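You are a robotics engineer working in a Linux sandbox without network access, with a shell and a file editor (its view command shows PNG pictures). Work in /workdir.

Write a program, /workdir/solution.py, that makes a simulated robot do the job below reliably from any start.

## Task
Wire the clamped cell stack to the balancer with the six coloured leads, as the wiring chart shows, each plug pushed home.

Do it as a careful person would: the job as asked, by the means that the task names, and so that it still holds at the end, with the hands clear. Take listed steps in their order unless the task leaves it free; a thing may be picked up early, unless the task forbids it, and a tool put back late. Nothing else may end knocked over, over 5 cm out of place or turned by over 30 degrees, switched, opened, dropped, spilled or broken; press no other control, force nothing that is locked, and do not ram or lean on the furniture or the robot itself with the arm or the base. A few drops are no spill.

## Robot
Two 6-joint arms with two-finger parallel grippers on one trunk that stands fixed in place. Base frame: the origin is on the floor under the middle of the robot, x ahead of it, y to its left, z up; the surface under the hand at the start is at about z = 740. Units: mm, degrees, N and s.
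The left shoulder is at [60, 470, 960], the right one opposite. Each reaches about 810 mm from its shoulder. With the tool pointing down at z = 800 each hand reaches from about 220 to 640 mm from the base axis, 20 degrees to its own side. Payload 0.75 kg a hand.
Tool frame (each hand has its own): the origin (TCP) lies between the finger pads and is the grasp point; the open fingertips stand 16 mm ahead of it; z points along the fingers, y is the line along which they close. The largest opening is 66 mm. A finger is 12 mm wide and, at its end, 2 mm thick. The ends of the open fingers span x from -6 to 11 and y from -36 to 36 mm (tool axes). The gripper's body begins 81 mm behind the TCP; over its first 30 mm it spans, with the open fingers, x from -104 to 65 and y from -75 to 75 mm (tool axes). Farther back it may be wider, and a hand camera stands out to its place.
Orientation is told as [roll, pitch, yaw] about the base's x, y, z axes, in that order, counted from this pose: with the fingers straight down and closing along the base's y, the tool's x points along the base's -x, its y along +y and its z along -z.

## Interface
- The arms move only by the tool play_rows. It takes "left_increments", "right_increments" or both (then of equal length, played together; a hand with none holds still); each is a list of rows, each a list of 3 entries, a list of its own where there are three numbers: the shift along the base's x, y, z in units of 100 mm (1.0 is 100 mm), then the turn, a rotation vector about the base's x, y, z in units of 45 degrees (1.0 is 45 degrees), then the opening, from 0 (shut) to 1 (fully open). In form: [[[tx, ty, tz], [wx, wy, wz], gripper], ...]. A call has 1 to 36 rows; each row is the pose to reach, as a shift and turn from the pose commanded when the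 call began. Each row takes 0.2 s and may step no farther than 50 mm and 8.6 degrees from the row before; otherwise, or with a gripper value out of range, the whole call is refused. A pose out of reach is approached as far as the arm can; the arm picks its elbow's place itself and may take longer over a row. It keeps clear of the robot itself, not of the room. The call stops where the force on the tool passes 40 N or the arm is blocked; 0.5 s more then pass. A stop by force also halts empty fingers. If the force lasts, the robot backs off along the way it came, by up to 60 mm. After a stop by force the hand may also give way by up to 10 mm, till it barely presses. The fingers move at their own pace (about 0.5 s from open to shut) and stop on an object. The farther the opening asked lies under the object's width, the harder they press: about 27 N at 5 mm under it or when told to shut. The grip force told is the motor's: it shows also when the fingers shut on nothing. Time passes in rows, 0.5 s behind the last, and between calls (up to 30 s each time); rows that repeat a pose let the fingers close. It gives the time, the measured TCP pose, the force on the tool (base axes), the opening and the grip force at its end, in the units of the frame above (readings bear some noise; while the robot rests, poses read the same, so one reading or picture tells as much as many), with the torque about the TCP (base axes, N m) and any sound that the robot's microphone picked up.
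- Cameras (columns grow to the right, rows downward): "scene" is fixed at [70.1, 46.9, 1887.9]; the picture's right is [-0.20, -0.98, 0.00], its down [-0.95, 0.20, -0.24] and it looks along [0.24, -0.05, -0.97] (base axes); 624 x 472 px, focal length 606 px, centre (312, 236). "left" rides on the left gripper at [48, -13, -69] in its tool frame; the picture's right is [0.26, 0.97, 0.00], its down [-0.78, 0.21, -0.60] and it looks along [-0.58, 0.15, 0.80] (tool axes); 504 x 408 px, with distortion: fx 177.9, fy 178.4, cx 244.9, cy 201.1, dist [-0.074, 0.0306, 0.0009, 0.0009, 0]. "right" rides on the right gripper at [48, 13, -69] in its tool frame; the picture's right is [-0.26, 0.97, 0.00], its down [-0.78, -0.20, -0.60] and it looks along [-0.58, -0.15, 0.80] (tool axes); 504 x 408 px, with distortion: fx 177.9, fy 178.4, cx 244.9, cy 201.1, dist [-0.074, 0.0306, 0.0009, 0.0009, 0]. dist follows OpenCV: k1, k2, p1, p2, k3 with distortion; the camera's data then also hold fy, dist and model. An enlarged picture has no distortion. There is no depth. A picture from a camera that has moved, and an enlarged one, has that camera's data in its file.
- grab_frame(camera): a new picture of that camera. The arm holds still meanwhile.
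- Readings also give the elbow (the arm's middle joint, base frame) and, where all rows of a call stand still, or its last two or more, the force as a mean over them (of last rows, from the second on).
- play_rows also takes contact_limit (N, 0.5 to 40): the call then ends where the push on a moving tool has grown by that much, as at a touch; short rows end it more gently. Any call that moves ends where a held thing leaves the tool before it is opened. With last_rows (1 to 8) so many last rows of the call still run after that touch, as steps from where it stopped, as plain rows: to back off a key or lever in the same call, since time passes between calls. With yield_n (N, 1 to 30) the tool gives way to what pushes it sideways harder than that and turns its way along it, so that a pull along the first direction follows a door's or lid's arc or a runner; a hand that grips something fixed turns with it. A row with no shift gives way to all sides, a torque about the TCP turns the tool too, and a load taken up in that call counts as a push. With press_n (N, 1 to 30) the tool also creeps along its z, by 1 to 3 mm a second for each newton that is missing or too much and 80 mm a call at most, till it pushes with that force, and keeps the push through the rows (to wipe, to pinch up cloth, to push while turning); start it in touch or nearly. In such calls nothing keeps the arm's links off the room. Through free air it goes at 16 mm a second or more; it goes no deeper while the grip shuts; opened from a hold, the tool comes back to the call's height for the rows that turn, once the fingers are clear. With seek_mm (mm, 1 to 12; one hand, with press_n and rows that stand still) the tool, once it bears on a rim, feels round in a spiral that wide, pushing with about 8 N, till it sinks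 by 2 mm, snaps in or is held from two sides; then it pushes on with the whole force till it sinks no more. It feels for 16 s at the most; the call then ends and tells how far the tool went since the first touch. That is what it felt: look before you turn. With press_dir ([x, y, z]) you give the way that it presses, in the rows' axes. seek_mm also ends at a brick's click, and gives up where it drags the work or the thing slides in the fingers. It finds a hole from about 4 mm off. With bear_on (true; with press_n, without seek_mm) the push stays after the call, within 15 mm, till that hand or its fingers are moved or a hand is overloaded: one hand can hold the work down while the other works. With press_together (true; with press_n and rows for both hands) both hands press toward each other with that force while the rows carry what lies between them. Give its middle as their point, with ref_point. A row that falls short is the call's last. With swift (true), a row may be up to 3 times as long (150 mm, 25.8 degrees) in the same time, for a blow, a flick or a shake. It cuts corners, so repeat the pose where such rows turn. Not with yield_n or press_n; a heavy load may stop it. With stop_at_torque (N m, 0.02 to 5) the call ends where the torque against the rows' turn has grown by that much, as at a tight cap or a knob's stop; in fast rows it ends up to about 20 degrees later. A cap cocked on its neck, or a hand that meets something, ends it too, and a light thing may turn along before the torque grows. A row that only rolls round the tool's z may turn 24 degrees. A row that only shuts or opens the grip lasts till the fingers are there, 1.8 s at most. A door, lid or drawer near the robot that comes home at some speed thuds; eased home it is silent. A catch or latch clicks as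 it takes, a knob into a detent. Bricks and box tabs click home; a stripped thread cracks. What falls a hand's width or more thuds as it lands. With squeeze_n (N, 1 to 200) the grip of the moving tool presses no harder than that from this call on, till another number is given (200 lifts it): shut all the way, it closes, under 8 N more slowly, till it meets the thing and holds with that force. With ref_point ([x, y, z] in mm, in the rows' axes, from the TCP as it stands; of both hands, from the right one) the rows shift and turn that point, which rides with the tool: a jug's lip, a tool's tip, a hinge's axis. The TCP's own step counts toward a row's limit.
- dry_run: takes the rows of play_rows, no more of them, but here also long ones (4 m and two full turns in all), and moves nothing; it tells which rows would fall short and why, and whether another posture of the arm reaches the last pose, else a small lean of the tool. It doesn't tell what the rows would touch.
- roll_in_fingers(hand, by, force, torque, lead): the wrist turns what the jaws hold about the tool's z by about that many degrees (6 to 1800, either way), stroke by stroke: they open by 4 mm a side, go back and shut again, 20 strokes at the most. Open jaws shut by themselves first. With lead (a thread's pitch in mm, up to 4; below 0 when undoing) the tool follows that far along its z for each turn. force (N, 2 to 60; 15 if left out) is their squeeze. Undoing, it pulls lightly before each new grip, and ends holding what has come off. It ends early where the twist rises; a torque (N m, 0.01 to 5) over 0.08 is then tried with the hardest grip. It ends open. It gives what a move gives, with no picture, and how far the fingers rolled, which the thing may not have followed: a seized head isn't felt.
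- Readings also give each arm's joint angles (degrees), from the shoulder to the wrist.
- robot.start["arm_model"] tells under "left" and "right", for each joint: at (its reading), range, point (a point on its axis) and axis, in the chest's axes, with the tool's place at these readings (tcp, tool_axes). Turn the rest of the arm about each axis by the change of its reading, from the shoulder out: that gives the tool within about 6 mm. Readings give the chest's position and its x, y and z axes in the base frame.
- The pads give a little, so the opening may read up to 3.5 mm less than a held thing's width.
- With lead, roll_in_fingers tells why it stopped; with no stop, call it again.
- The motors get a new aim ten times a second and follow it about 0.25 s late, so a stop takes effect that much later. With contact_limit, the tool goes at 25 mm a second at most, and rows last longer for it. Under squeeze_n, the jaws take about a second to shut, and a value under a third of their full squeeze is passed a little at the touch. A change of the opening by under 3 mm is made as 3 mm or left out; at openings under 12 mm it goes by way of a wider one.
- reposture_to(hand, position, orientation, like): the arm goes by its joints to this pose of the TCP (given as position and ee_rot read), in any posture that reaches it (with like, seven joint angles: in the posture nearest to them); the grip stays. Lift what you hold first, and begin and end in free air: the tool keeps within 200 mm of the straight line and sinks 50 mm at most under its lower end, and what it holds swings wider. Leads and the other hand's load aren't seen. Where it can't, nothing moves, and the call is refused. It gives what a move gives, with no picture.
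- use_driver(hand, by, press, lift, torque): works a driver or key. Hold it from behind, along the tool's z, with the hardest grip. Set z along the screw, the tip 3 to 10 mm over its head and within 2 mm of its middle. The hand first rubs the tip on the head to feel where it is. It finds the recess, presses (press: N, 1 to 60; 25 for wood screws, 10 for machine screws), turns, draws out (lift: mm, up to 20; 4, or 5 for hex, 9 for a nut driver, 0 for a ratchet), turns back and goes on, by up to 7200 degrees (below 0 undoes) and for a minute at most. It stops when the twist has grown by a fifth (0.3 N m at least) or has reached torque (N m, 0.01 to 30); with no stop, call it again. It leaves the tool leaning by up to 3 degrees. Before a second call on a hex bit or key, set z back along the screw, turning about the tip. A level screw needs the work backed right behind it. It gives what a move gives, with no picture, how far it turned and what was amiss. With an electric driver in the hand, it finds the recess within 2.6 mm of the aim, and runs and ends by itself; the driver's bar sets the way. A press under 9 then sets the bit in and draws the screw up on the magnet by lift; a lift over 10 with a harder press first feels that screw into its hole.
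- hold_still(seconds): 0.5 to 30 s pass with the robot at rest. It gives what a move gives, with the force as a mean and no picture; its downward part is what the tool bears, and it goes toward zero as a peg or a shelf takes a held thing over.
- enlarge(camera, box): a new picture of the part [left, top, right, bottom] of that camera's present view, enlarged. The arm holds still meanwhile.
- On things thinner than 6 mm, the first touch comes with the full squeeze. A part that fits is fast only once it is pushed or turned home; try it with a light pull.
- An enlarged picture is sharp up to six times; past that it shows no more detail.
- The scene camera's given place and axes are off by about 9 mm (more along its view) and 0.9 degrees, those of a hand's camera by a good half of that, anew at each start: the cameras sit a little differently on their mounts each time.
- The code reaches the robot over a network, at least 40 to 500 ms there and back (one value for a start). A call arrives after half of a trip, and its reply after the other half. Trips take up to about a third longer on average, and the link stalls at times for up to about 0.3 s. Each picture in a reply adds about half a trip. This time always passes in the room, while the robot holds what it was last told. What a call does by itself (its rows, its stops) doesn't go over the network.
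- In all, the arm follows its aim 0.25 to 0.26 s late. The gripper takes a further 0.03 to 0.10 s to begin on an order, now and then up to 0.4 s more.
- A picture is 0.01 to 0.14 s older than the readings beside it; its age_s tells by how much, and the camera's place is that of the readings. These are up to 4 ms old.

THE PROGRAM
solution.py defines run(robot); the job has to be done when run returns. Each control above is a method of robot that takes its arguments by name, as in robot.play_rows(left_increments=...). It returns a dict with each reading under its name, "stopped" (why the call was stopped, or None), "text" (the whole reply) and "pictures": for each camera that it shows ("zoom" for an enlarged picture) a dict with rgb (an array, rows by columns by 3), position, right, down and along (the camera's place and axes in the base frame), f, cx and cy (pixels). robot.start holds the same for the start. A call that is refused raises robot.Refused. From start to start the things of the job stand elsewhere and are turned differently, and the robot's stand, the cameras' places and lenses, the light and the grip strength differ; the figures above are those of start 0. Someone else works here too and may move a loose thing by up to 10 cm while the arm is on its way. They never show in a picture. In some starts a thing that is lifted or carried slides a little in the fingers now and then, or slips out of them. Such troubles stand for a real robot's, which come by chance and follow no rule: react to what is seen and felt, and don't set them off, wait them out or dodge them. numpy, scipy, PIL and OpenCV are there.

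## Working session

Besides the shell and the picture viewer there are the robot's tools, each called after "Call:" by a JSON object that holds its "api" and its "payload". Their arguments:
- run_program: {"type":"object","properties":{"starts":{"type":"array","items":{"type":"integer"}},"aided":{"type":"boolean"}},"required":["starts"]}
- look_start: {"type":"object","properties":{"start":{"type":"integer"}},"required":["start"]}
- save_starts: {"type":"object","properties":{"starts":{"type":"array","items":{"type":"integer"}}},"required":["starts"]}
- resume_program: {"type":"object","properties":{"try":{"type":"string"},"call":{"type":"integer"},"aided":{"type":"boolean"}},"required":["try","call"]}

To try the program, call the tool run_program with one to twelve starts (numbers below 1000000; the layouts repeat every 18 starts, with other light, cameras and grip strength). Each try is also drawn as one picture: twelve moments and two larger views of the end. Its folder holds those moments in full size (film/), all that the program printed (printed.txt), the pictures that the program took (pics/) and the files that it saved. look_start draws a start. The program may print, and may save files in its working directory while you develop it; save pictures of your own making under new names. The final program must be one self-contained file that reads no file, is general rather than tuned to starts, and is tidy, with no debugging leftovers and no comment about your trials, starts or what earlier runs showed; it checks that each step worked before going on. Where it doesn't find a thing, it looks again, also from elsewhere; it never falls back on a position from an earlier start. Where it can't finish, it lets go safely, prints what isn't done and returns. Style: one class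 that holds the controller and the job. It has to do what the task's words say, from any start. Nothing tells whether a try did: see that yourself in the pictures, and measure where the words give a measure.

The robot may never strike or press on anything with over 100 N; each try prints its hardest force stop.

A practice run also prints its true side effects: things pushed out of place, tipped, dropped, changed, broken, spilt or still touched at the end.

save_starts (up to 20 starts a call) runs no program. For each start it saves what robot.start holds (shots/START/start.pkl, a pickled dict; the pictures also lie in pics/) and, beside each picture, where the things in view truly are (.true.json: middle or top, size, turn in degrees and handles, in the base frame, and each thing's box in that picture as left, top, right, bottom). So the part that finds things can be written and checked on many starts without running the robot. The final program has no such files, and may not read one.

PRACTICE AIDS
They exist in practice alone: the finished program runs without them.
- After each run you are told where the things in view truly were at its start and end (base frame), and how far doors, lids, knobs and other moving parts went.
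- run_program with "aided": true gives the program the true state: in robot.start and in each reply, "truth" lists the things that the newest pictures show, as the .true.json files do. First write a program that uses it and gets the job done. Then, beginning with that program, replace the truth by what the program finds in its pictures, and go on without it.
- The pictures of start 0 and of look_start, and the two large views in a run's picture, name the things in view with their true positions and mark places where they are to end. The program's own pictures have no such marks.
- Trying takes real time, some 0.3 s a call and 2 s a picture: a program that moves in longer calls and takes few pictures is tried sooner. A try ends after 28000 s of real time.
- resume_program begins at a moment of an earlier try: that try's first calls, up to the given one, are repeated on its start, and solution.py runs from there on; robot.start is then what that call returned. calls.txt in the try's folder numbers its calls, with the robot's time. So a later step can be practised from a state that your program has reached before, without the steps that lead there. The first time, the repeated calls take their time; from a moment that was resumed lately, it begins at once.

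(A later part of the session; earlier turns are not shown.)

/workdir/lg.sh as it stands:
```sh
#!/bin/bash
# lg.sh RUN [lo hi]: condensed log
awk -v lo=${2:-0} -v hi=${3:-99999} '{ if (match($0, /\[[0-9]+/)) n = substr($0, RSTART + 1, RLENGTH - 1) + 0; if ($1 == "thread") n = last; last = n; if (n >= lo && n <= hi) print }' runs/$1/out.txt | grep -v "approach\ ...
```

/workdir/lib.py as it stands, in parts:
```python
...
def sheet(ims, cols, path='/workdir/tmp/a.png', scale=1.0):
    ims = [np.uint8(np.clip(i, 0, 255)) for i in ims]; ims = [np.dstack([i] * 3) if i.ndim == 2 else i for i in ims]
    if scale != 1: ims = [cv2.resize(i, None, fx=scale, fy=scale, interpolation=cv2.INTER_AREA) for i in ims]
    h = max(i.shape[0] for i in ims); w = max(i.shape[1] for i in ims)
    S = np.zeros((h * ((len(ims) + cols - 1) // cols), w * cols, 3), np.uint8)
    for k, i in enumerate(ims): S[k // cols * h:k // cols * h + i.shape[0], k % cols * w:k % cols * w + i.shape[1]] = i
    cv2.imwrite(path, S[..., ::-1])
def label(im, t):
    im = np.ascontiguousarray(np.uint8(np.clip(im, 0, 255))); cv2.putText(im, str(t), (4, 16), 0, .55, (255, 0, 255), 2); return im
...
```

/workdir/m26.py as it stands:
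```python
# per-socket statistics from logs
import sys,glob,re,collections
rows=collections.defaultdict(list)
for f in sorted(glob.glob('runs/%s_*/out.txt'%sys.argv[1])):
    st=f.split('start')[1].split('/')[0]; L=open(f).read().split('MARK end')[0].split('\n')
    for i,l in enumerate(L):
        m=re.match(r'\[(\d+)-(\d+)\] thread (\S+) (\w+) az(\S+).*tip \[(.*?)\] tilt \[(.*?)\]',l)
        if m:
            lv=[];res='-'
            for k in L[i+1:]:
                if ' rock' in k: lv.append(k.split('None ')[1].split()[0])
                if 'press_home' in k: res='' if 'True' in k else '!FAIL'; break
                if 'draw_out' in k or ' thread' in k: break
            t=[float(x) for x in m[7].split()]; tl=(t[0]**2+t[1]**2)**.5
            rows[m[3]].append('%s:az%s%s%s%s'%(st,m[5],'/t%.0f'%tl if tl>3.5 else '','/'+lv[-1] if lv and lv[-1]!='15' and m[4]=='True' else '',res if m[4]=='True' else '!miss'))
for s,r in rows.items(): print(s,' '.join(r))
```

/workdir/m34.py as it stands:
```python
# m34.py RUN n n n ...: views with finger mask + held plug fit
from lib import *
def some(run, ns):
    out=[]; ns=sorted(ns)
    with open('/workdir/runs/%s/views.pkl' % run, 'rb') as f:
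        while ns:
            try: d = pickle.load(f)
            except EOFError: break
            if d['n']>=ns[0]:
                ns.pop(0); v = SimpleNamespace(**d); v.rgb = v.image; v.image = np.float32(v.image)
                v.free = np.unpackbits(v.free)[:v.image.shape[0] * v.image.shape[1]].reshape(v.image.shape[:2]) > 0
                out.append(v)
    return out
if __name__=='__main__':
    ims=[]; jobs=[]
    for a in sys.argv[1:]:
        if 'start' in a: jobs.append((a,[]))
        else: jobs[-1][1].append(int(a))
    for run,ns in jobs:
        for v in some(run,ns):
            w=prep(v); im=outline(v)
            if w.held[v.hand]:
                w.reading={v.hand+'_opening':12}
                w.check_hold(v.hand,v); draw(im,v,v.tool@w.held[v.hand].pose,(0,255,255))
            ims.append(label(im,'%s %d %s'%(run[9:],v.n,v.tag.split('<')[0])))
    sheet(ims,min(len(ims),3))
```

View /workdir/tmp/a.png

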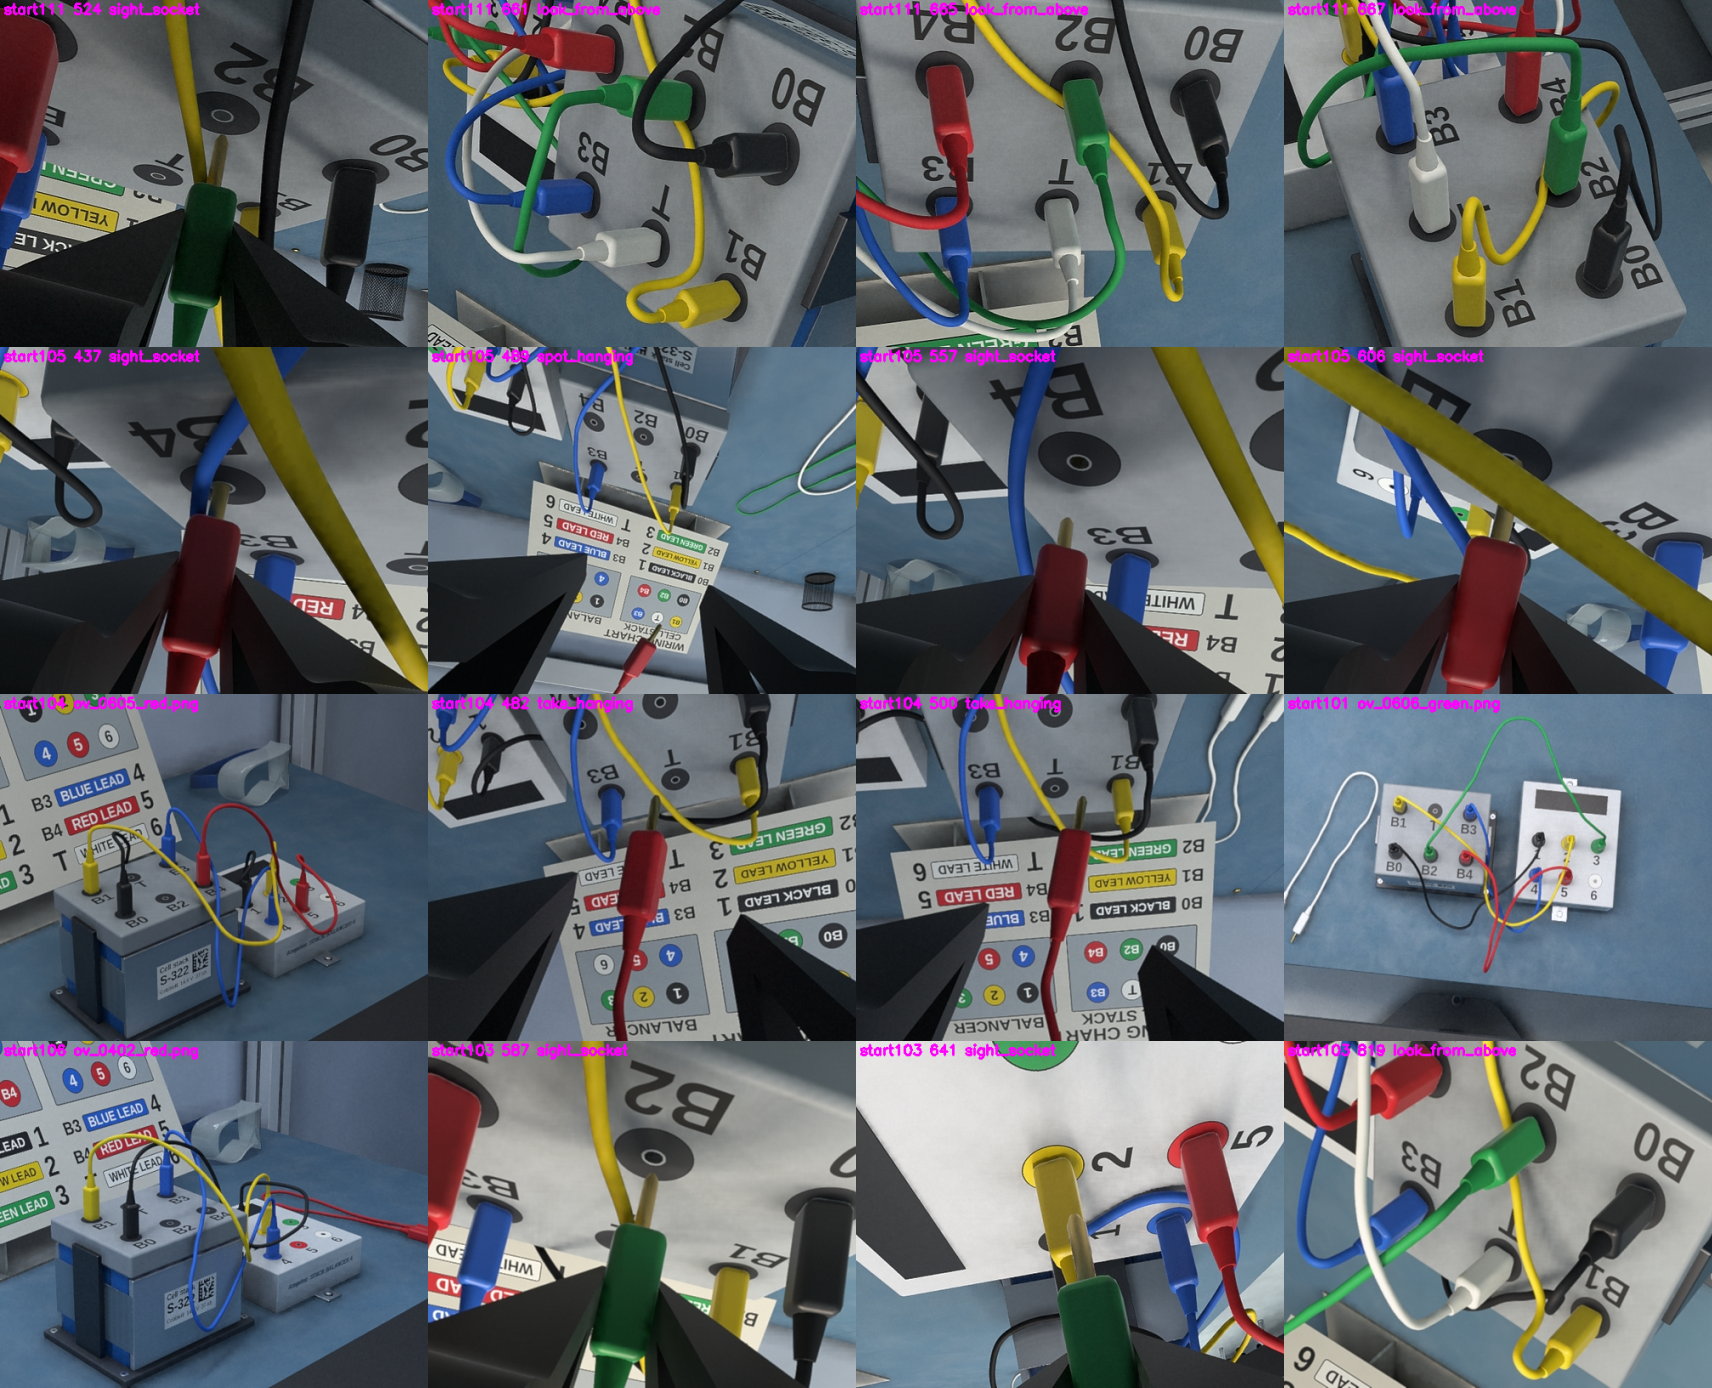

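```bash
cd /workdir; python3 m26.py 033 | cut -c1-420; cat m28.py; for r in runs/033_*; do echo $r $(grep "^TRUE" $r/out.txt | tail -1); done; diff <(cat src_bak3/[gh]_*.py) <(cat src/[gh]_*.py) | head -150
```

```text
B3 10:az135/21 12:az75 14:az150 18:az180 19:az135/18 20:az105 24:az150/t4 26:az90 29:az165 31:az165/18 33:az120 7:az150
4 10:az-60 12:az-60 14:az-45 18:az-30 19:az-60 20:az-45 24:az-60!miss 24:az-60/t8!miss 24:az-90/27 26:az-45 29:az-45 31:az-60 33:az-30 7:az-15
B4 10:az105 12:az-165 14:az90 18:az180 19:az165/27!FAIL 19:az165 20:az90/t8/18 24:az90 26:az180 29:az75 31:az165 33:az90 7:az150
5 10:az-45 12:az-45 14:az-30 18:az-15 19:az-60 20:az-30 24:az-60 26:az-45 29:az-45 31:az-60 33:az-15 7:az-15
B2 10:az150 12:az60/t5 14:az165 18:az45 19:az75 20:az165 24:az90 26:az-165 29:az-165 31:az75 33:az90 7:az165
3 10:az-75 12:az-60 14:az-60 18:az-30 19:az-75 20:az-60 24:az-75 26:az-60 29:az-60 31:az-75 33:az-45 7:az-30
T 10:az105 12:az75 14:az105 18:az60 19:az90 20:az105 24:az105 26:az90 29:az75 31:az90 33:az105 7:az90
6 10:az-75/t5!miss 10:az-75 12:az-75 14:az-75 18:az-75 19:az-75 20:az-90 24:az-75 26:az-75 29:az-75 31:az-75 33:az-75 7:az-75
B0 10:az90 12:az45 14:az-165 14:az60 18:az30/t5 18:az45 18:az30/t8/27!FAIL 19:az75 19:az75 20:az60/t6 24:az-165 26:az60 26:az45/t7 29:az45 31:az75 33:az75 7:az60
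1 10:az-60 12:az-60 14:az-30/27!FAIL 14:az-30/t4!miss 14:az-30 18:az-30/27!FAIL 18:az-30/t24!miss 18:az-30/27!FAIL 18:az-30!miss 19:az-60/t37!miss 19:az-60 20:az-60 24:az-60 26:az-60/t7/27!FAIL 26:az-60/27!FAIL 26:az-30/27!FAIL 26:az165/27!FAIL 29:az-45 31:az-60!miss 31:az-60!miss 31:az-60/18 33:az-30/t5 7:az-15
B1 10:az105 12:az60 14:az75 18:az60 19:az90 20:az75 24:az90 26:az75 29:az75 29:az75 31:az90 33:az90 7:az75
2 10:az-90 12:az-90 14:az-30 18:az-15 19:az-90 20:az-30 24:az-90 26:az-30 29:az-30/27!FAIL 29:az-30!miss 29:az-30/27!FAIL 29:az-30 31:az-75/t4/18 33:az-15 7:az0
# m28.py RUNPREFIX tag: crop of overview pictures
from lib import *
ims=[]
for d in sorted(glob.glob('runs/%s_*'%sys.argv[1]), key=lambda d:int(d.split('start')[1])):
    f=glob.glob(d+'/ov_*_%s.png'%sys.argv[2])
    if f:
        im=cv2.imread(f[0])[...,::-1]; h,w=im.shape[:2]
        ims.append(label(cv2.resize(im[h//5:h-h//5,w//4:w-w//4],None,fx=1.25,fy=1.25,interpolation=cv2.INTER_CUBIC),d.split('_')[1]))
sheet(ims,4)
runs/033_start10 TRUE mended call 856 t 1496.8 B3:-2 4:-3 B4:-2 5:-3 B2:-2 3:-3 T:-2 6:-2 B0:-2 1:-3 B1:? 2:?
runs/033_start12 TRUE mended call 872 t 1707.9 B3:-2 4:-1 B4:-2 5:-1 B2:-2 3:-1 T:-2 6:-1 B0:-2 1:-1 B1:? 2:?
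runs/033_start14 TRUE mended call 1043 t 1871.0 B3:-1 4:-1 B4:-1 5:-1 B2:-1 3:-1 T:-1 6:-1 B0:-1 1:-1 B1:? 2:?
runs/033_start18 TRUE mended call 1105 t 1964.3 B3:-3 4:-3 B4:-3 5:-3 B2:-2 3:-3 T:-3 6:-3 B0:4 1:- B1:? 2:?
runs/033_start19 TRUE mended call 938 t 1745.8 B3:-2 4:-2 B4:-2 5:-2 B2:-2 3:-1 T:-2 6:-2 B0:-2 1:-2 B1:? 2:?
runs/033_start20 TRUE mended call 787 t 1344.8 B3:-0 4:-0 B4:-0 5:-0 B2:-0 3:1 T:-0 6:-0 B0:1 1:-0 B1:? 2:?
runs/033_start24 TRUE mended call 985 t 1827.9 B3:-1 4:1 B4:-1 5:-0 B2:-1 3:-0 T:-1 6:-0 B0:-1 1:-1 B1:? 2:?
runs/033_start26 TRUE mended call 1201 t 2359.0 B3:-1 4:-0 B4:-1 5:1 B2:-1 3:-0 T:-1 6:-0 B0:-1 1:- B1:? 2:?
runs/033_start29 TRUE mended call 931 t 1562.7 B3:-0 4:-1 B4:-0 5:-1 B2:-0 3:-1 T:-0 6:-1 B0:-0 1:-1 B1:? 2:?
runs/033_start31 TRUE mended call 849 t 1509.0 B3:-2 4:-2 B4:-2 5:-2 B2:-2 3:-2 T:-2 6:-2 B0:-2 1:-2 B1:? 2:?
runs/033_start33 TRUE mended call 825 t 1490.8 B3:-1 4:-1 B4:-1 5:-1 B2:-1 3:-1 T:-1 6:-1 B0:-1 1:-1 B1:? 2:?
runs/033_start7 TRUE mended call 836 t 1609.2 B3:2 4:2 B4:2 5:2 B2:2 3:2 T:2 6:3 B0:2 1:2 B1:? 2:?
27c27
<                 and abs(corner[2] + 3) < 8 + 2 * slack
---
>                 and abs(corner[2] + 3) < 8 + 2 * slack and abs(self.reading[hand + '_opening'] - BODY_WIDTH) < 2
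54c54,75
<     def thread(self, hand, socket, home):
---
>     def come_over(self, hand, socket, pose):
>         """Brings the held plug to a tool pose over its socket; tells whether it got there.
> 
>         A lead's second end comes down from outside its row of sockets, so that the slack falls clear of the other row.
>         """
>         if self.loose_count(self.held[hand].colour) < 2:
>             for share in (3.6, 2.4, 1.2):
>                 aside = shift(share * SOCKETS[socket][1][0] * X + 90 * Z) @ pose
>                 if self.reach_cost(hand, [aside], BODY_WIDTH + 8) < np.inf:
>                     if not (self.travel(hand, backward(hand, aside), TETHERED_SPEED)
>                             and self.follow({hand: self.path_through(hand, [backward(hand, pose)])}, TETHERED_SPEED)):
>                         return False
>                     break
>         return self.go(hand, pose, 4, TETHERED_SPEED) and self.holds(hand)
> 
>     def sweep(self, hand):
>         """Circles the pin low over the socket, wider and wider, to push away cables that would get under the plug."""
>         radii = np.r_[np.linspace(4, 20, 17), np.full(9, 20), 14, 7, 0]
>         self.play({hand: [(radius * heading(36 * k) - 3 * (radius > 7) * Z, np.zeros(3)) for k, radius in enumerate(radii)]})
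>         self.step(hand, 20 * Z)
> 
>     def thread(self, hand, socket, home, sweep):
60c81
<         if not (self.go(hand, shift(HOVER * Z) @ home @ inverse(load.pose), 4, 30) and self.holds(hand)):
---
>         if not self.come_over(hand, socket, shift(HOVER * Z) @ home @ inverse(load.pose)):
64a86,88
>         if sweep:
>             self.lower(hand, mouth, (22, 12, 6, 3), 1.5)
>             self.sweep(hand)
88,89c112,116
<     def rock(self, hand, force, mouth, upright):
<         """Like press, while the plug rocks about the socket's mouth and the upright tool pose, so that it cannot bind."""
---
>     def rock(self, hand, force, mouth, upright, sway=0):
>         """Like press, while the plug rocks about the socket's mouth and the upright tool pose, so that it cannot bind.
> 
>         sway widens the rocking about the line along which the fingers close.
>         """
92c119,120
<         turns = [min(k / 3, 1) * (back + 2.5 * heading(45 * k)) for k in range(1, 17)] + [back] * 2
---
>         rounds = [2.5 * heading(45 * k) + sway * (heading(45 * k) @ pose[:3, 1]) * pose[:3, 1] for k in range(1, 17)]
>         turns = [min(k / 3, 1) * (back + turn) for k, turn in enumerate(rounds, 1)] + [back] * 2
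96,97c124,125
<     def press_home(self, hand, mouth, forces=(15, 18, 21, 24, 27)):
<         """Pushes the threaded plug down, harder and harder; tells whether it snapped in."""
---
>     def press_home(self, hand, mouth, forces):
>         """Pushes the threaded plug down, harder and harder, till it snaps in or the fingers slide along it."""
99,102c127,132
<         upright = self.tool(hand)
<         for force in forces:
<             if self.holds(hand) and not self.snapped:
<                 self.rock(hand, force, mouth, upright)
---
>         if self.holds(hand):
>             tilt = np.degrees(np.cross((self.tool(hand) @ self.held[hand].pose)[:3, 2], -Z))
>             upright = nudge(np.r_[tilt / 2, 0, 0, 0]) @ self.tool(hand)
>             for count, force in enumerate(forces):
>                 if self.holds(hand) and not self.snapped and mouth[2] - self.tip(hand)[2] < PLUG_TIP - PLUG_FACE + 3:
>                     self.rock(hand, force, mouth, upright, min(1.5 * count, 3))
104d133
<         return self.snapped
121,124c150,155
<         """Brings the held plug home in its socket and lets it go; tells whether that was done."""
<         socket, tried = socket_of(self.held[hand].colour, hand), []
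<         for _ in range(4):
<             if not (self.holds(hand) and self.well_held(hand, 1)):
---
>         """Brings the held plug home in its socket and lets it go; tells whether it stands there now."""
>         colour = self.held[hand].colour
>         socket = socket_of(colour, hand)
>         tried = self.tried[socket]
>         for attempt in range(2):
>             if not (self.ready(hand, 1) if attempt else self.well_held(hand, 1)):
126,127c157
<             load = self.held[hand]
<             tried.append(self.insertion(hand, socket, load.pose, tried[1:])[1])
---
>             home = self.insertion(hand, socket, self.held[hand].pose, tried[-1:])[1]
129,132c159,168
<             mouth = self.thread(hand, socket, tried[-1])
<             if mouth is not None and self.press_home(hand, mouth):
<                 self.plugged[socket] = SimpleNamespace(colour=load.colour, pose=tried[-1], grip=inverse(load.pose))
<                 self.release(hand)
---
>             mouth = self.thread(hand, socket, home, sweep=bool(tried))
>             tried.append(home)
>             if mouth is not None:
>                 self.press_home(hand, mouth, (15, 18, 18, 21, 24)[:3 + (len(tried) - 1) // 2])
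>             if not self.snapped and (self.draw_out(hand, socket) or mouth is None):
>                 self.step(hand, HOVER * Z, speed=TETHERED_SPEED)
>                 continue
>             self.plugged[socket] = SimpleNamespace(colour=colour, pose=home, pushed=False)
>             self.release(hand)
>             if self.snapped or not self.unplug(hand, socket):
134d169
<             self.draw_out(hand, socket)
140c175
<         """How far a view shows a plug above its seat: infinite for an empty socket, None where it cannot tell."""
---
>         """How far a view shows a plug above its seat, or None where it does not show it."""
147c182,183
<         return fit.pose[2, 3] - PLUG_FACE - mouth[2] if fit.body > 0.5 and fit.match > 0.5 else None
---
>         gap = fit.pose[2, 3] - PLUG_FACE - mouth[2]
>         return gap if fit.body > 0.38 and fit.match > 0.6 and -2.5 < gap < 14 else None
150c186
<         """Looks at this hand's panel from several sides; gives the gaps that were seen under its plugs."""
---
>         """Looks at this hand's panel from several sides; gives the gap under each plug, or None if it was not seen."""
160c196
<         return {socket: np.median(seen) for socket, seen in gaps.items() if seen}
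---
>         return {socket: np.median(seen) if seen else None for socket, seen in gaps.items()}
163c199
<         """Takes hold again of a plug that stands in its socket; tells whether the hand has it."""
---
>         """Takes hold again of a plug in its socket, or feels that the socket is empty; tells whether the hand has it."""
168,169c204,207
<         self.opening[hand] = 24
<         if not (self.go(hand, pose @ plug.grip @ shift(-HOVER * Z)) and self.grasp(hand, plug.colour, pose, plug.grip)):
---
>         for opening, spare in ((22, 0), (28, 5)):
>             self.opening[hand], self.felt_nothing = opening, False
>             if self.go(hand, pose @ AIR_GRIP @ shift(-HOVER * Z)) and self.grasp(hand, plug.colour, pose, AIR_GRIP, spare):
>                 return True
171c209,211
<         return self.holds(hand)
---
>         if self.felt_nothing:
>             del self.plugged[socket]
>         return False
174c214
<         """Takes a plug out of its socket again, so that its lead can be hung up anew; tells whether it came out."""
---
>         """Takes a plug out of its socket again, so that it can be put in anew; tells whether the socket is empty."""
178c218
<                 self.step(hand, HOVER * Z)
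---
>                 self.step(hand, HOVER * Z, speed=TETHERED_SPEED)
184,192c224,240
```

```bash
cd /workdir; cat > m39.py <<'EOF'
# first attempt's last sight before threading, for given run:socket
from m34 import *
import re
ims=[]
for a in sys.argv[1:]:
    run,s=a.split(':'); k=0
    if '/' in s: s,k=s.split('/'); k=int(k)
    L=open('runs/%s/out.txt'%run).read().split('\n')
    th=[re.match(r'\[(\d+)-(\d+)\] thread',l) for l in L if ' thread %s '%s in l][k]
    ns=[int(m[1]) for m in (re.match(r'\[\d+-(\d+)\] sight_socket',l) for l in L) if m and int(th[1])<int(m[1])<=int(th[2])]
    for v in some(run,[ns[0],ns[-1]]): ims.append(label(v.rgb.copy(),'%s %s %d'%(run[9:],s,v.n)))
sheet(ims,6,scale=.62)
EOF
python3 m39.py 033_start14:1 033_start18:1 033_start26:1 033_start19:1 033_start31:1 033_start29:2 033_start31:2 033_start24:4 033_start19:B4 039_start101:T 039_start104:T 039_start106:T 039_start107:T 039_start104:B4 039_start100:B2
```

```text
(no output)
```

View /workdir/tmp/a.png

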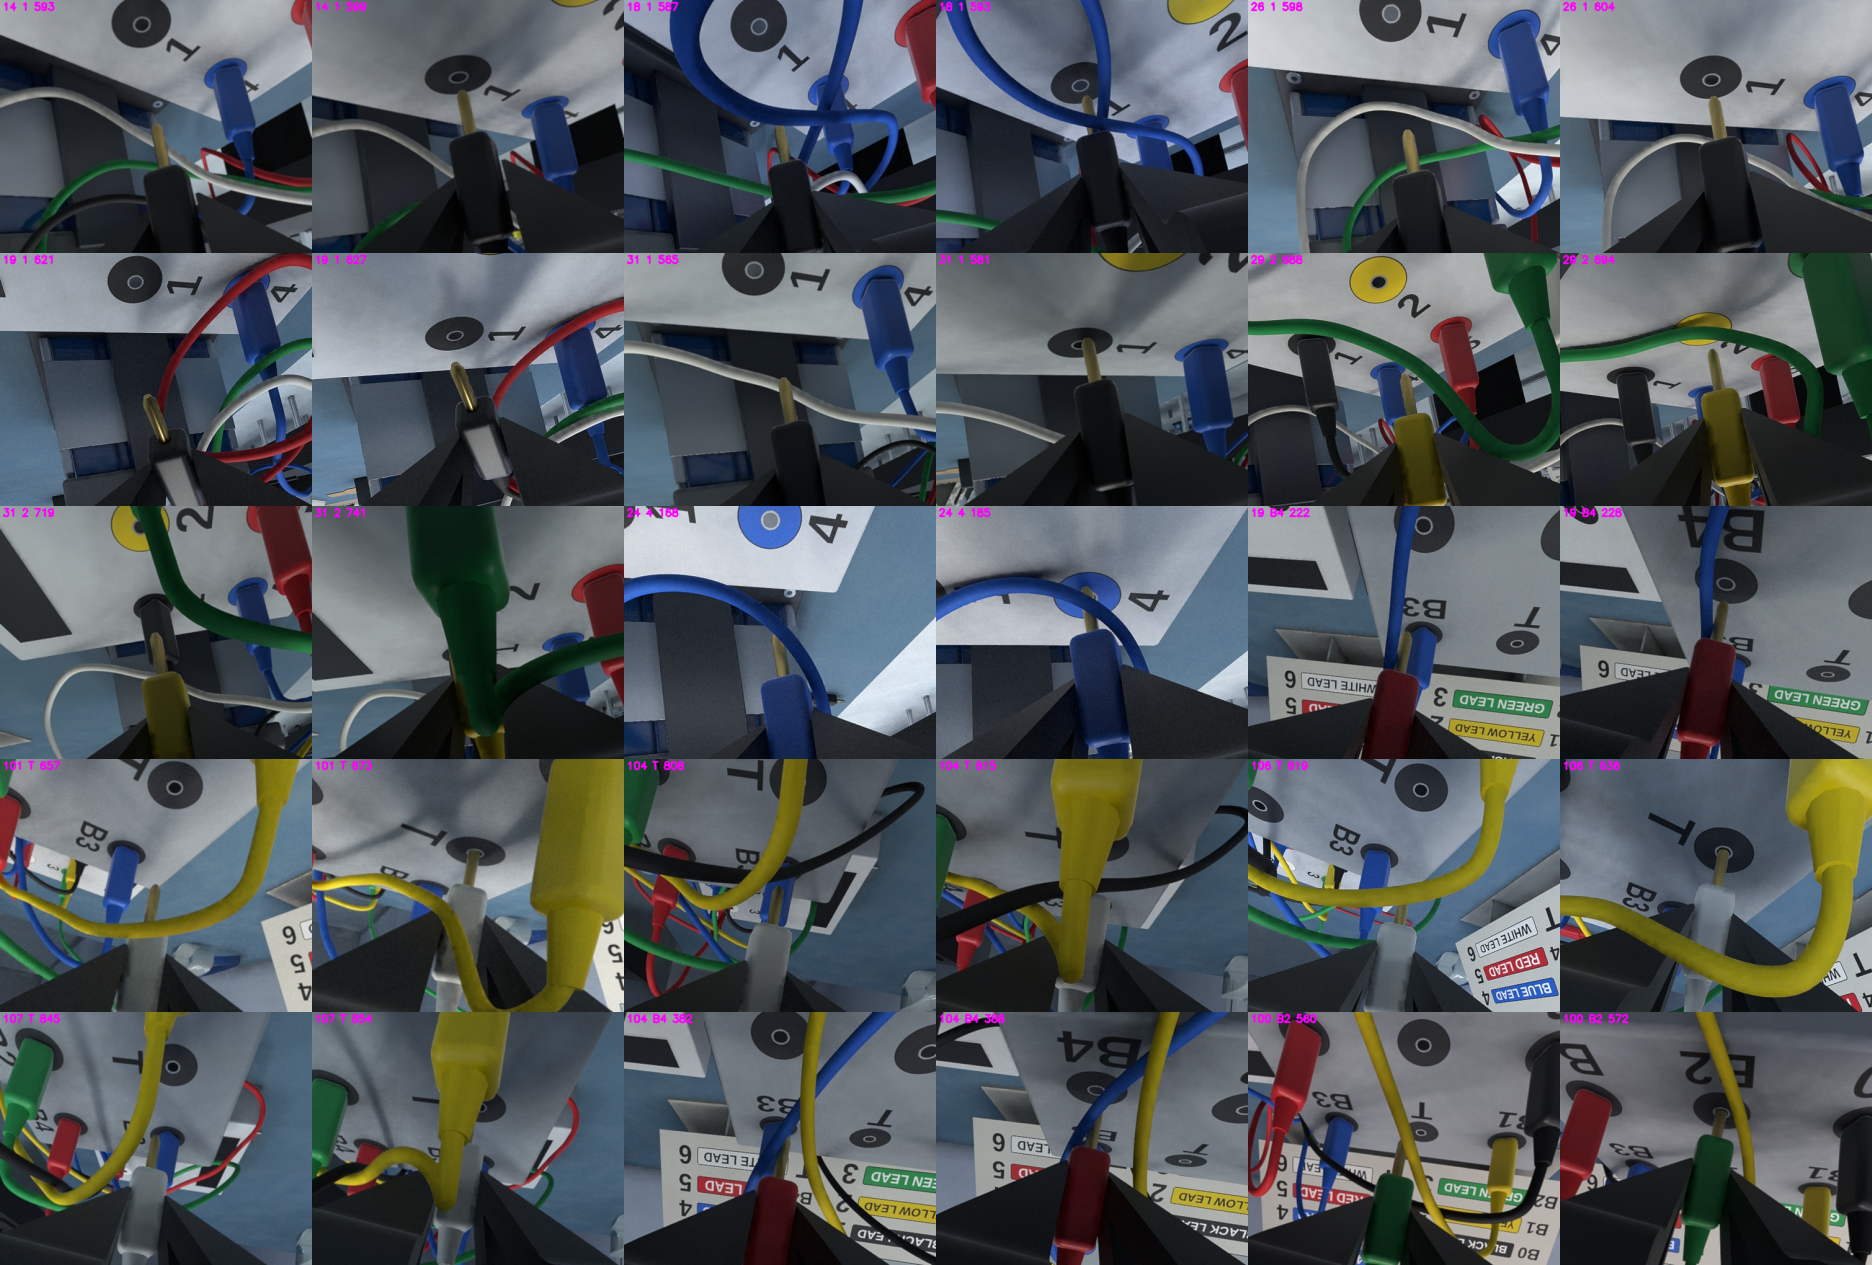

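```bash
cd /workdir; grep -h "STOP" runs/039_start1{08,09,10}/out.txt | grep -o "\[[0-9]*\].* at [0-9]* N" | awk '$(NF-1)>55' | sed 's/stopped in row//; s/the force on the tool passed its limit/FORCE/'; for s in 108 110; do echo == $s; grep -B4 -A3 "at 1[0-9][0-9] N" runs/039_start$s/out.txt | cut -c1-170 | head -40; done; echo == 109; W=150 ./lg.sh 039_start109 560 900 | grep -v "hanging50" | head -70
```

```text
[1059] STOP  9 (left hand): FORCE at 103 N
[1062] STOP  2 (left hand): FORCE at 103 N
[1065] STOP  8 (left hand): FORCE at 90 N
[1067] STOP  3 (left hand): FORCE at 105 N
[1069] STOP  7 (left hand): FORCE at 95 N
[1073] STOP  5 (left hand): FORCE at 98 N
[1077] STOP  3 (left hand): FORCE at 132 N
[1081] STOP  17 (left hand): FORCE at 140 N
[1084] STOP  4 (left hand): FORCE at 136 N
[1086] STOP  2 (left hand): FORCE at 112 N
[1088] STOP  2 (left hand): FORCE at 103 N
[1090] STOP  1 (left hand): FORCE at 99 N
[1092] STOP  2 (left hand): FORCE at 115 N
[1093] STOP  1 (left hand): FORCE at 96 N
[1099] STOP  4 (left hand): FORCE at 121 N
[1100] STOP  2 (left hand): FORCE at 102 N
[1101] STOP  2 (left hand): FORCE at 99 N
[1102] STOP  2 (left hand): FORCE at 116 N
[1103] STOP  2 (left hand): FORCE at 107 N
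[1105] STOP  2 (left hand): FORCE at 122 N
[1108] STOP  2 (left hand): FORCE at 104 N
[1111] STOP  4 (left hand): FORCE at 106 N
[1112] STOP  2 (left hand): FORCE at 85 N
[1113] STOP  2 (left hand): FORCE at 101 N
[1114] STOP  2 (left hand): FORCE at 126 N
[1115] STOP  2 (left hand): FORCE at 109 N
[1116] STOP  2 (left hand): FORCE at 127 N
[1117] STOP  2 (left hand): FORCE at 135 N
[1123] STOP  4 (left hand): FORCE at 146 N
[1124] STOP  3 (left hand): FORCE at 131 N
[1127] STOP  3 (left hand): FORCE at 118 N
[1129] STOP  3 (left hand): FORCE at 58 N
[1130] STOP  6 (left hand): FORCE at 122 N
[1131] STOP  2 (left hand): FORCE at 150 N
[1132] STOP  9 (left hand): FORCE at 187 N
[1133] STOP  5 (left hand): FORCE at 90 N
[1141] STOP  4 (left hand): FORCE at 78 N
[1142] STOP  1 (left hand): FORCE at 102 N
[1143] STOP  2 (left hand): FORCE at 102 N
[1144] STOP  2 (left hand): FORCE at 102 N
[1146] STOP  4 (left hand): FORCE at 102 N
[1147] STOP  3 (left hand): FORCE at 102 N
[1148] STOP  3 (left hand): FORCE at 101 N
[1149] STOP  7 (left hand): FORCE at 103 N
[1150] STOP  1 (left hand): FORCE at 73 N
[1151] STOP  1 (left hand): FORCE at 113 N
[1152] STOP  5 (left hand): FORCE at 110 N
[1155] STOP  2 (left hand): FORCE at 91 N
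[1157] STOP  6 (left hand): FORCE at 109 N
[1158] STOP  7 (left hand): FORCE at 100 N
[1159] STOP  7 (left hand): FORCE at 104 N
[1160] STOP  5 (left hand): FORCE at 108 N
[1161] STOP  7 (left hand): FORCE at 105 N
[1162] STOP  1 (left hand): FORCE at 95 N
[1163] STOP  4 (left hand): FORCE at 98 N
[1164] STOP  2 (left hand): FORCE at 100 N
[1165] STOP  3 (left hand): FORCE at 99 N
[4944] STOP  6 (left hand): FORCE at 72 N
[4947] STOP  4 (left hand): FORCE at 93 N
[4949] STOP  3 (left hand): FORCE at 134 N
[4952] STOP  5 (left hand): FORCE at 140 N
[4965] STOP  3 (left hand): FORCE at 128 N
[4967] STOP  4 (left hand): FORCE at 141 N
[4970] STOP  5 (left hand): FORCE at 142 N
[5123] STOP  7 (left hand): FORCE at 82 N
[5124] STOP  1 (left hand): FORCE at 68 N
[5126] STOP  3 (left hand): FORCE at 81 N
[5128] STOP  4 (left hand): FORCE at 85 N
[5129] STOP  4 (left hand): FORCE at 108 N
[5131] STOP  2 (left hand): FORCE at 96 N
[5134] STOP  6 (left hand): FORCE at 144 N
[5136] STOP  7 (left hand): FORCE at 168 N
[5137] STOP  15 (left hand): FORCE at 166 N
[5140] STOP  9 (left hand): FORCE at 139 N
[5142] STOP  2 (left hand): FORCE at 92 N
[5143] STOP  2 (left hand): FORCE at 96 N
[5144] STOP  2 (left hand): FORCE at 89 N
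[5145] STOP  2 (left hand): FORCE at 102 N
[5146] STOP  3 (left hand): FORCE at 75 N
[5147] STOP  4 (left hand): FORCE at 88 N
[5148] STOP  4 (left hand): FORCE at 100 N
[5149] STOP  4 (left hand): FORCE at 93 N
[5151] STOP  3 (left hand): FORCE at 98 N
[5152] STOP  9 (left hand): FORCE at 98 N
[5154] STOP  7 (left hand): FORCE at 127 N
[5156] STOP  3 (left hand): FORCE at 103 N
[5157] STOP  11 (left hand): FORCE at 107 N
[5164] STOP  10 (left hand): FORCE at 104 N
[5166] STOP  4 (left hand): FORCE at 104 N
[5167] STOP  2 (left hand): FORCE at 100 N
[5169] STOP  6 (left hand): FORCE at 98 N
[5173] STOP  3 (left hand): FORCE at 58 N
[5175] STOP  18 (left hand): FORCE at 86 N
[5178] STOP  1 (left hand): FORCE at 93 N
[5182] STOP  2 (left hand): FORCE at 94 N
[5183] STOP  11 (left hand): FORCE at 105 N
[5185] STOP  4 (left hand): FORCE at 98 N
[5186] STOP  4 (left hand): FORCE at 108 N
[5187] STOP  6 (left hand): FORCE at 132 N
[5188] STOP  23 (left hand): FORCE at 121 N
[5189] STOP  4 (left hand): FORCE at 97 N
[5190] STOP  2 (left hand): FORCE at 102 N
[5191] STOP  1 (left hand): FORCE at 98 N
[5192] STOP  1 (left hand): FORCE at 100 N
[5193] STOP  8 (left hand): FORCE at 100 N
[5194] STOP  16 (left hand): FORCE at 77 N
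[5195] STOP  24 (left hand): FORCE at 79 N
[5196] STOP  4 (left hand): FORCE at 103 N
[5267] STOP  9 (left hand): FORCE at 76 N
== 108
[1022-1055] thread T False az180 q[ 65.  33.  87. -56.  52.  98.] tip [ 5.4  0.7 -4.3] tilt [20.3  0.3] lean64.0 corner[-5.   0.2  6.6] 
[1055-1056] rock['left'] -> None -10 z 48.7
[1055-1056] draw_out['left', 'T'] -> True 
[1057-1058] check_hold['left'] -> True lean58.8 corner[-8.8  0.7  6.9] yaw-0.2 roll-0.9 op11.8
   [1059] STOP stopped in row 9 (left hand): the force on the tool passed its limit at 103 N (the readings are from after the
   [1062] STOP stopped in row 2 (left hand): the force on the tool passed its limit at 103 N (the readings are from after the
[1058-1064] thread T False az105 q[ 57.  24.  63. -19.  71.  38.] tip [-12.    2.  153.6] tilt [-1.7  1.8] lean58.8 corner[-8.8  0.7  6.9] 
[1064-1064] draw_out['left', 'T'] -> True 
   [1065] STOP stopped in row 8 (left hand): the force on the tool passed its limit at 90 N (the readings are from after the 
[1022-1066] connect['left'] -> False 
   [1067] STOP stopped in row 3 (left hand): the force on the tool passed its limit at 105 N (the readings are from after the
[1068-1068] meeting_point['right'] -> * [ -95. -187.  158.]
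   [1069] STOP stopped in row 7 (left hand): the force on the tool passed its limit at 95 N (the readings are from after the 
[1066-1072] change_over['left'] -> None 
   [1073] STOP stopped in row 5 (left hand): the force on the tool passed its limit at 98 N (the readings are from after the 
[1074-1076] back_out['left'] -> None z 350 tool_z [ 0.01 -0.   -1.  ]
   [1077] STOP stopped in row 3 (left hand): the force on the tool passed its limit at 132 N (the readings are from after the
[1078-1080] back_out['left'] -> None z 299 tool_z [-0.  0. -1.]
[1080-1080] meeting_point['right'] -> * [ -95. -187.  158.]
   [1081] STOP stopped in row 17 (left hand): the force on the tool passed its limit at 140 N (the readings are from after th
[1072-1082] offer['right'] -> None 
   [1084] STOP stopped in row 4 (left hand): the force on the tool passed its limit at 136 N (the readings are from after the
   [1086] STOP stopped in row 2 (left hand): the force on the tool passed its limit at 112 N (the readings are from after the
   [1088] STOP stopped in row 2 (left hand): the force on the tool passed its limit at 103 N (the readings are from after the
[1085-1089] back_out['left'] -> None z 302 tool_z [ 0.14 -0.07 -0.99]
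   [1090] STOP stopped in row 1 (left hand): the force on the tool passed its limit at 99 N (the readings are from after the 
   [1092] STOP stopped in row 2 (left hand): the force on the tool passed its limit at 115 N (the readings are from after the
   [1093] STOP stopped in row 1 (left hand): the force on the tool passed its limit at 96 N (the readings are from after the 
[1091-1093] back_out['left'] -> None z 298 tool_z [ 0.14 -0.08 -0.99]
    [1098] hanging110 None
   [1099] STOP stopped in row 4 (left hand): the force on the tool passed its limit at 121 N (the readings are from after the
   [1100] STOP stopped in row 2 (left hand): the force on the tool passed its limit at 102 N (the readings are from after the
   [1101] STOP stopped in row 2 (left hand): the force on the tool passed its limit at 99 N (the readings are from after the 
   [1102] STOP stopped in row 2 (left hand): the force on the tool passed its limit at 116 N (the readings are from after the
[1100-1102] back_out['left'] -> None z 279 tool_z [ 0.07 -0.07 -1.  ]
   [1103] STOP stopped in row 2 (left hand): the force on the tool passed its limit at 107 N (the readings are from after the
   [1105] STOP stopped in row 2 (left hand): the force on the tool passed its limit at 122 N (the readings are from after the
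[1103-1105] back_out['left'] -> None z 273 tool_z [ 0.04 -0.12 -0.99]
   [1108] STOP stopped in row 2 (left hand): the force on the tool passed its limit at 104 N (the readings are from after the
    [1110] hanging110 None
== 110
    [4942] hanging110 None
   [4944] STOP stopped in row 6 (left hand): the force on the tool passed its limit at 72 N (the readings are from after the 
   [4947] STOP stopped in row 4 (left hand): the force on the tool passed its limit at 93 N (the readings are from after the 
[4945-4948] back_out['left'] -> None z 302 tool_z [ 0.1  -0.5  -0.86]
   [4949] STOP stopped in row 3 (left hand): the force on the tool passed its limit at 134 N (the readings are from after the
   [4952] STOP stopped in row 5 (left hand): the force on the tool passed its limit at 140 N (the readings are from after the
[4950-4953] back_out['left'] -> None z 278 tool_z [ 0.1  -0.43 -0.9 ]
    [4958] hanging110 None
    [4964] hanging110 None
[4928-4964] catch['left'] -> False 
   [4965] STOP stopped in row 3 (left hand): the force on the tool passed its limit at 128 N (the readings are from after the
   [4967] STOP stopped in row 4 (left hand): the force on the tool passed its limit at 141 N (the readings are from after the
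   [4970] STOP stopped in row 5 (left hand): the force on the tool passed its limit at 142 N (the readings are from after the
[4965-4973] back_out['left'] -> None z 262 tool_z [ 0.57 -0.21 -0.8 ]
[4974-4975] hoist['right'] -> True 
[4981-4986] back_out['right'] -> None z 256 tool_z [ 0.4   0.39 -0.83]
--
[5121-5125] change_over['left'] -> None 
   [5126] STOP stopped in row 3 (left hand): the force on the tool passed its limit at 81 N (the readings are from after the 
   [5128] STOP stopped in row 4 (left hand): the force on the tool passed its limit at 85 N (the readings are from after the 
[5126-5128] back_out['left'] -> None z 288 tool_z [-0. -0. -1.]
   [5129] STOP stopped in row 4 (left hand): the force on the tool passed its limit at 108 N (the readings are from after the
   [5131] STOP stopped in row 2 (left hand): the force on the tool passed its limit at 96 N (the readings are from after the 
   [5134] STOP stopped in row 6 (left hand): the force on the tool passed its limit at 144 N (the readings are from after the
   [5136] STOP stopped in row 7 (left hand): the force on the tool passed its limit at 168 N (the readings are from after the
   [5137] STOP stopped in row 15 (left hand): the force on the tool passed its limit at 166 N (the readings are from after th
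[5129-5137] back_out['left'] -> None z 61 tool_z [-0.24  0.02 -0.97]
[5137-5137] meeting_point['right'] -> * [-95. -90. 158.]
[5125-5138] offer['right'] -> None 
   [5140] STOP stopped in row 9 (left hand): the force on the tool passed its limit at 139 N (the readings are from after the
   [5142] STOP stopped in row 2 (left hand): the force on the tool passed its limit at 92 N (the readings are from after the 
   [5143] STOP stopped in row 2 (left hand): the force on the tool passed its limit at 96 N (the readings are from after the 
   [5144] STOP stopped in row 2 (left hand): the force on the tool passed its limit at 89 N (the readings are from after the 
   [5145] STOP stopped in row 2 (left hand): the force on the tool passed its limit at 102 N (the readings are from after the
   [5146] STOP stopped in row 3 (left hand): the force on the tool passed its limit at 75 N (the readings are from after the 
   [5147] STOP stopped in row 4 (left hand): the force on the tool passed its limit at 88 N (the readings are from after the 
   [5148] STOP stopped in row 4 (left hand): the force on the tool passed its limit at 100 N (the readings are from after the
[5140-5148] back_out['left'] -> None z 214 tool_z [ 0.08 -0.25 -0.96]
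   [5149] STOP stopped in row 4 (left hand): the force on the tool passed its limit at 93 N (the readings are from after the 
   [5151] STOP stopped in row 3 (left hand): the force on the tool passed its limit at 98 N (the readings are from after the 
== 109
   [577] heard: snap
[576-577] rock['left'] -> None 15 z -16.8
[575-578] press_home['left'] -> None True z -16.5
[580-582] back_out['left'] -> None z 278 tool_z [ 0.21 -0.35 -0.91]
[583-601] thread 5 True az-75 q[  19.   40.   92.   58.   63. -124.] tip [  0.2  -0.2 -10.1] tilt [-0.5  4.3] lean45.4 corner[-5.5  0.2  1.6] 
   [603] heard: snap
[602-603] rock['right'] -> None 15 z -17.3
[601-604] press_home['right'] -> None True z -17.2
[606-610] back_out['right'] -> None z 254 tool_z [-0.01  0.   -1.  ]
[583-611] connect['right'] -> True 
[612-615] aim[] -> * c17 left op28 lean40 st0 at [  -5.  355. -117.] az-154 lit12
[615-621] close_on['left'] -> True op 12.0 miss [ 0.5 -0.4 -0.2]
[623-624] hoist['left'] -> True 
[612-624] fetch['green'] -> True 
    [632] hanging110 [22. -8. -2.] tilt 2
[635-643] close_on['right'] -> True op 12.0 miss [ 1.  -1.4 -0. ]
[644-645] face_cable['right'] -> None 
[625-645] catch['right'] -> True 
[650-662] thread B2 True az180 q[ 63.  38.  79. -59.  54.  97.] tip [ 1.7 -0.1 -9.8] tilt [1.9 0.3] lean41.4 corner[-6.9 -0.2  2. ] 
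   [664] heard: snap
[663-664] rock['left'] -> None 15 z -16.7
[662-665] press_home['left'] -> None True z -16.6
[667-669] back_out['left'] -> None z 278 tool_z [ 0.12 -0.22 -0.97]
[650-670] connect['left'] -> True 
[670-687] thread 3 True az-75 q[  14.   43.   83.   51.   67. -120.] tip [ -0.5  -0.8 -11.3] tilt [ 1.7 -1.9] lean42.1 corner[-8.2 -0.  -1.6] 
   [689] heard: snap
[688-689] rock['right'] -> None 15 z -17.4
[687-690] press_home['right'] -> None True z -17.2
[692-696] back_out['right'] -> None z 257 tool_z [ 0.  0. -1.]
[670-697] connect['right'] -> True 
[612-697] wire['green'] -> None 
DONE green 698 t 1271.0 ['B2', '3']
[698-701] aim[] -> * c30 left op28 lean44 st0 at [-134.  242. -115.] az-179 lit12
[701-707] close_on['left'] -> True op 12.0 miss [0.2 0.  0.2]
[709-711] hoist['left'] -> True 
[698-711] fetch['white'] -> True 
    [719] hanging110 None
    [726] hanging110 [25. -5. -3.] tilt 4
[729-736] close_on['right'] -> True op 12.0 miss [-1.4 -0.3  1.4]
[741-752] close_on['right'] -> True op 12.0 miss [0.6 0.9 1.2]
[757-767] close_on['right'] -> False op 44.9 miss [  1.8   2.2 -47.7]
[771-779] close_on['right'] -> True op 12.0 miss [ 0.2 -0.5 -0.2]
[780-781] face_cable['right'] -> None 
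[712-781] catch['right'] -> True 
[785-791] change_over['right'] -> None 
    [800] hanging110 None
    [807] hanging110 [ 33. -12.  14.] tilt 6
[810-816] close_on['right'] -> True op 11.8 miss [-2.5  0.4 -0.3]
[821-832] close_on['right'] -> True op 11.8 miss [ 0.2 -0.1  1.6]
[837-844] close_on['right'] -> True op 11.8 miss [-2.9  0.9  0.9]
[849-855] close_on['right'] -> True op 12.0 miss [-1.1 -0.5  1.2]
[860-866] close_on['right'] -> True op 11.8 miss [-1.9 -0.   0.1]
[871-877] close_on['right'] -> True op 12.0 miss [-1.9  1.   0.2]
[882-888] close_on['right'] -> True op 11.8 miss [-0.9 -0.4  0.6]
    [900] hanging110 [ 35. -14.  10.] tilt 7
[793-985] catch['right'] -> False 
[698-1647] wire['white'] -> None 
DONE white 1648 t 2970.5 []
```

```bash
cd /workdir; W=150 ./lg.sh 039_start106 340 410 | head -30; python3 m28.py 033 blue; cp tmp/a.png tmp/b.png;  python3 m28.py 039 black
```

```text
[341-344] back_out['right'] -> None z 250 tool_z [-0.   -0.01 -1.  ]
[346-353] aim[] -> None None
[353-356] aim[] -> * c101 right op19 lean0 st-3 at [ -55. -428. -116.] az-174 lit147
   [361] STOP  2 (right hand): FORCE at 42 N 
[356-363] close_on['right'] -> False op 18.9 miss [  2.8  -0.9 -63.6]
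[363-366] aim[] -> None None
[366-370] aim[] -> None None
[370-376] aim[] -> * c128 right op19 lean0 st3 at [ -56. -428. -116.] az-174 lit208
   [381] STOP  2 (right hand): FORCE at 48 N 
[376-383] close_on['right'] -> False op 18.9 miss [ -3.8  -0.8 -64.6]
[383-392] aim[] -> None None
[392-395] aim[] -> None None
[395-399] aim[] -> None None
[346-399] fetch['red'] -> False 
[346-401] wire['red'] -> None 
DONE red 402 t 741.0 []
[402-405] aim[] -> * c49 left op28 lean0 st-3 at [  10.  340. -118.] az164 lit6
[405-412] close_on['left'] -> True op 11.8 miss [-0.2  0.1  1.5]
[402-416] fetch['green'] -> True 
[402-577] wire['green'] -> None 
DONE green 578 t 1062.2 ['B2', '3']
```

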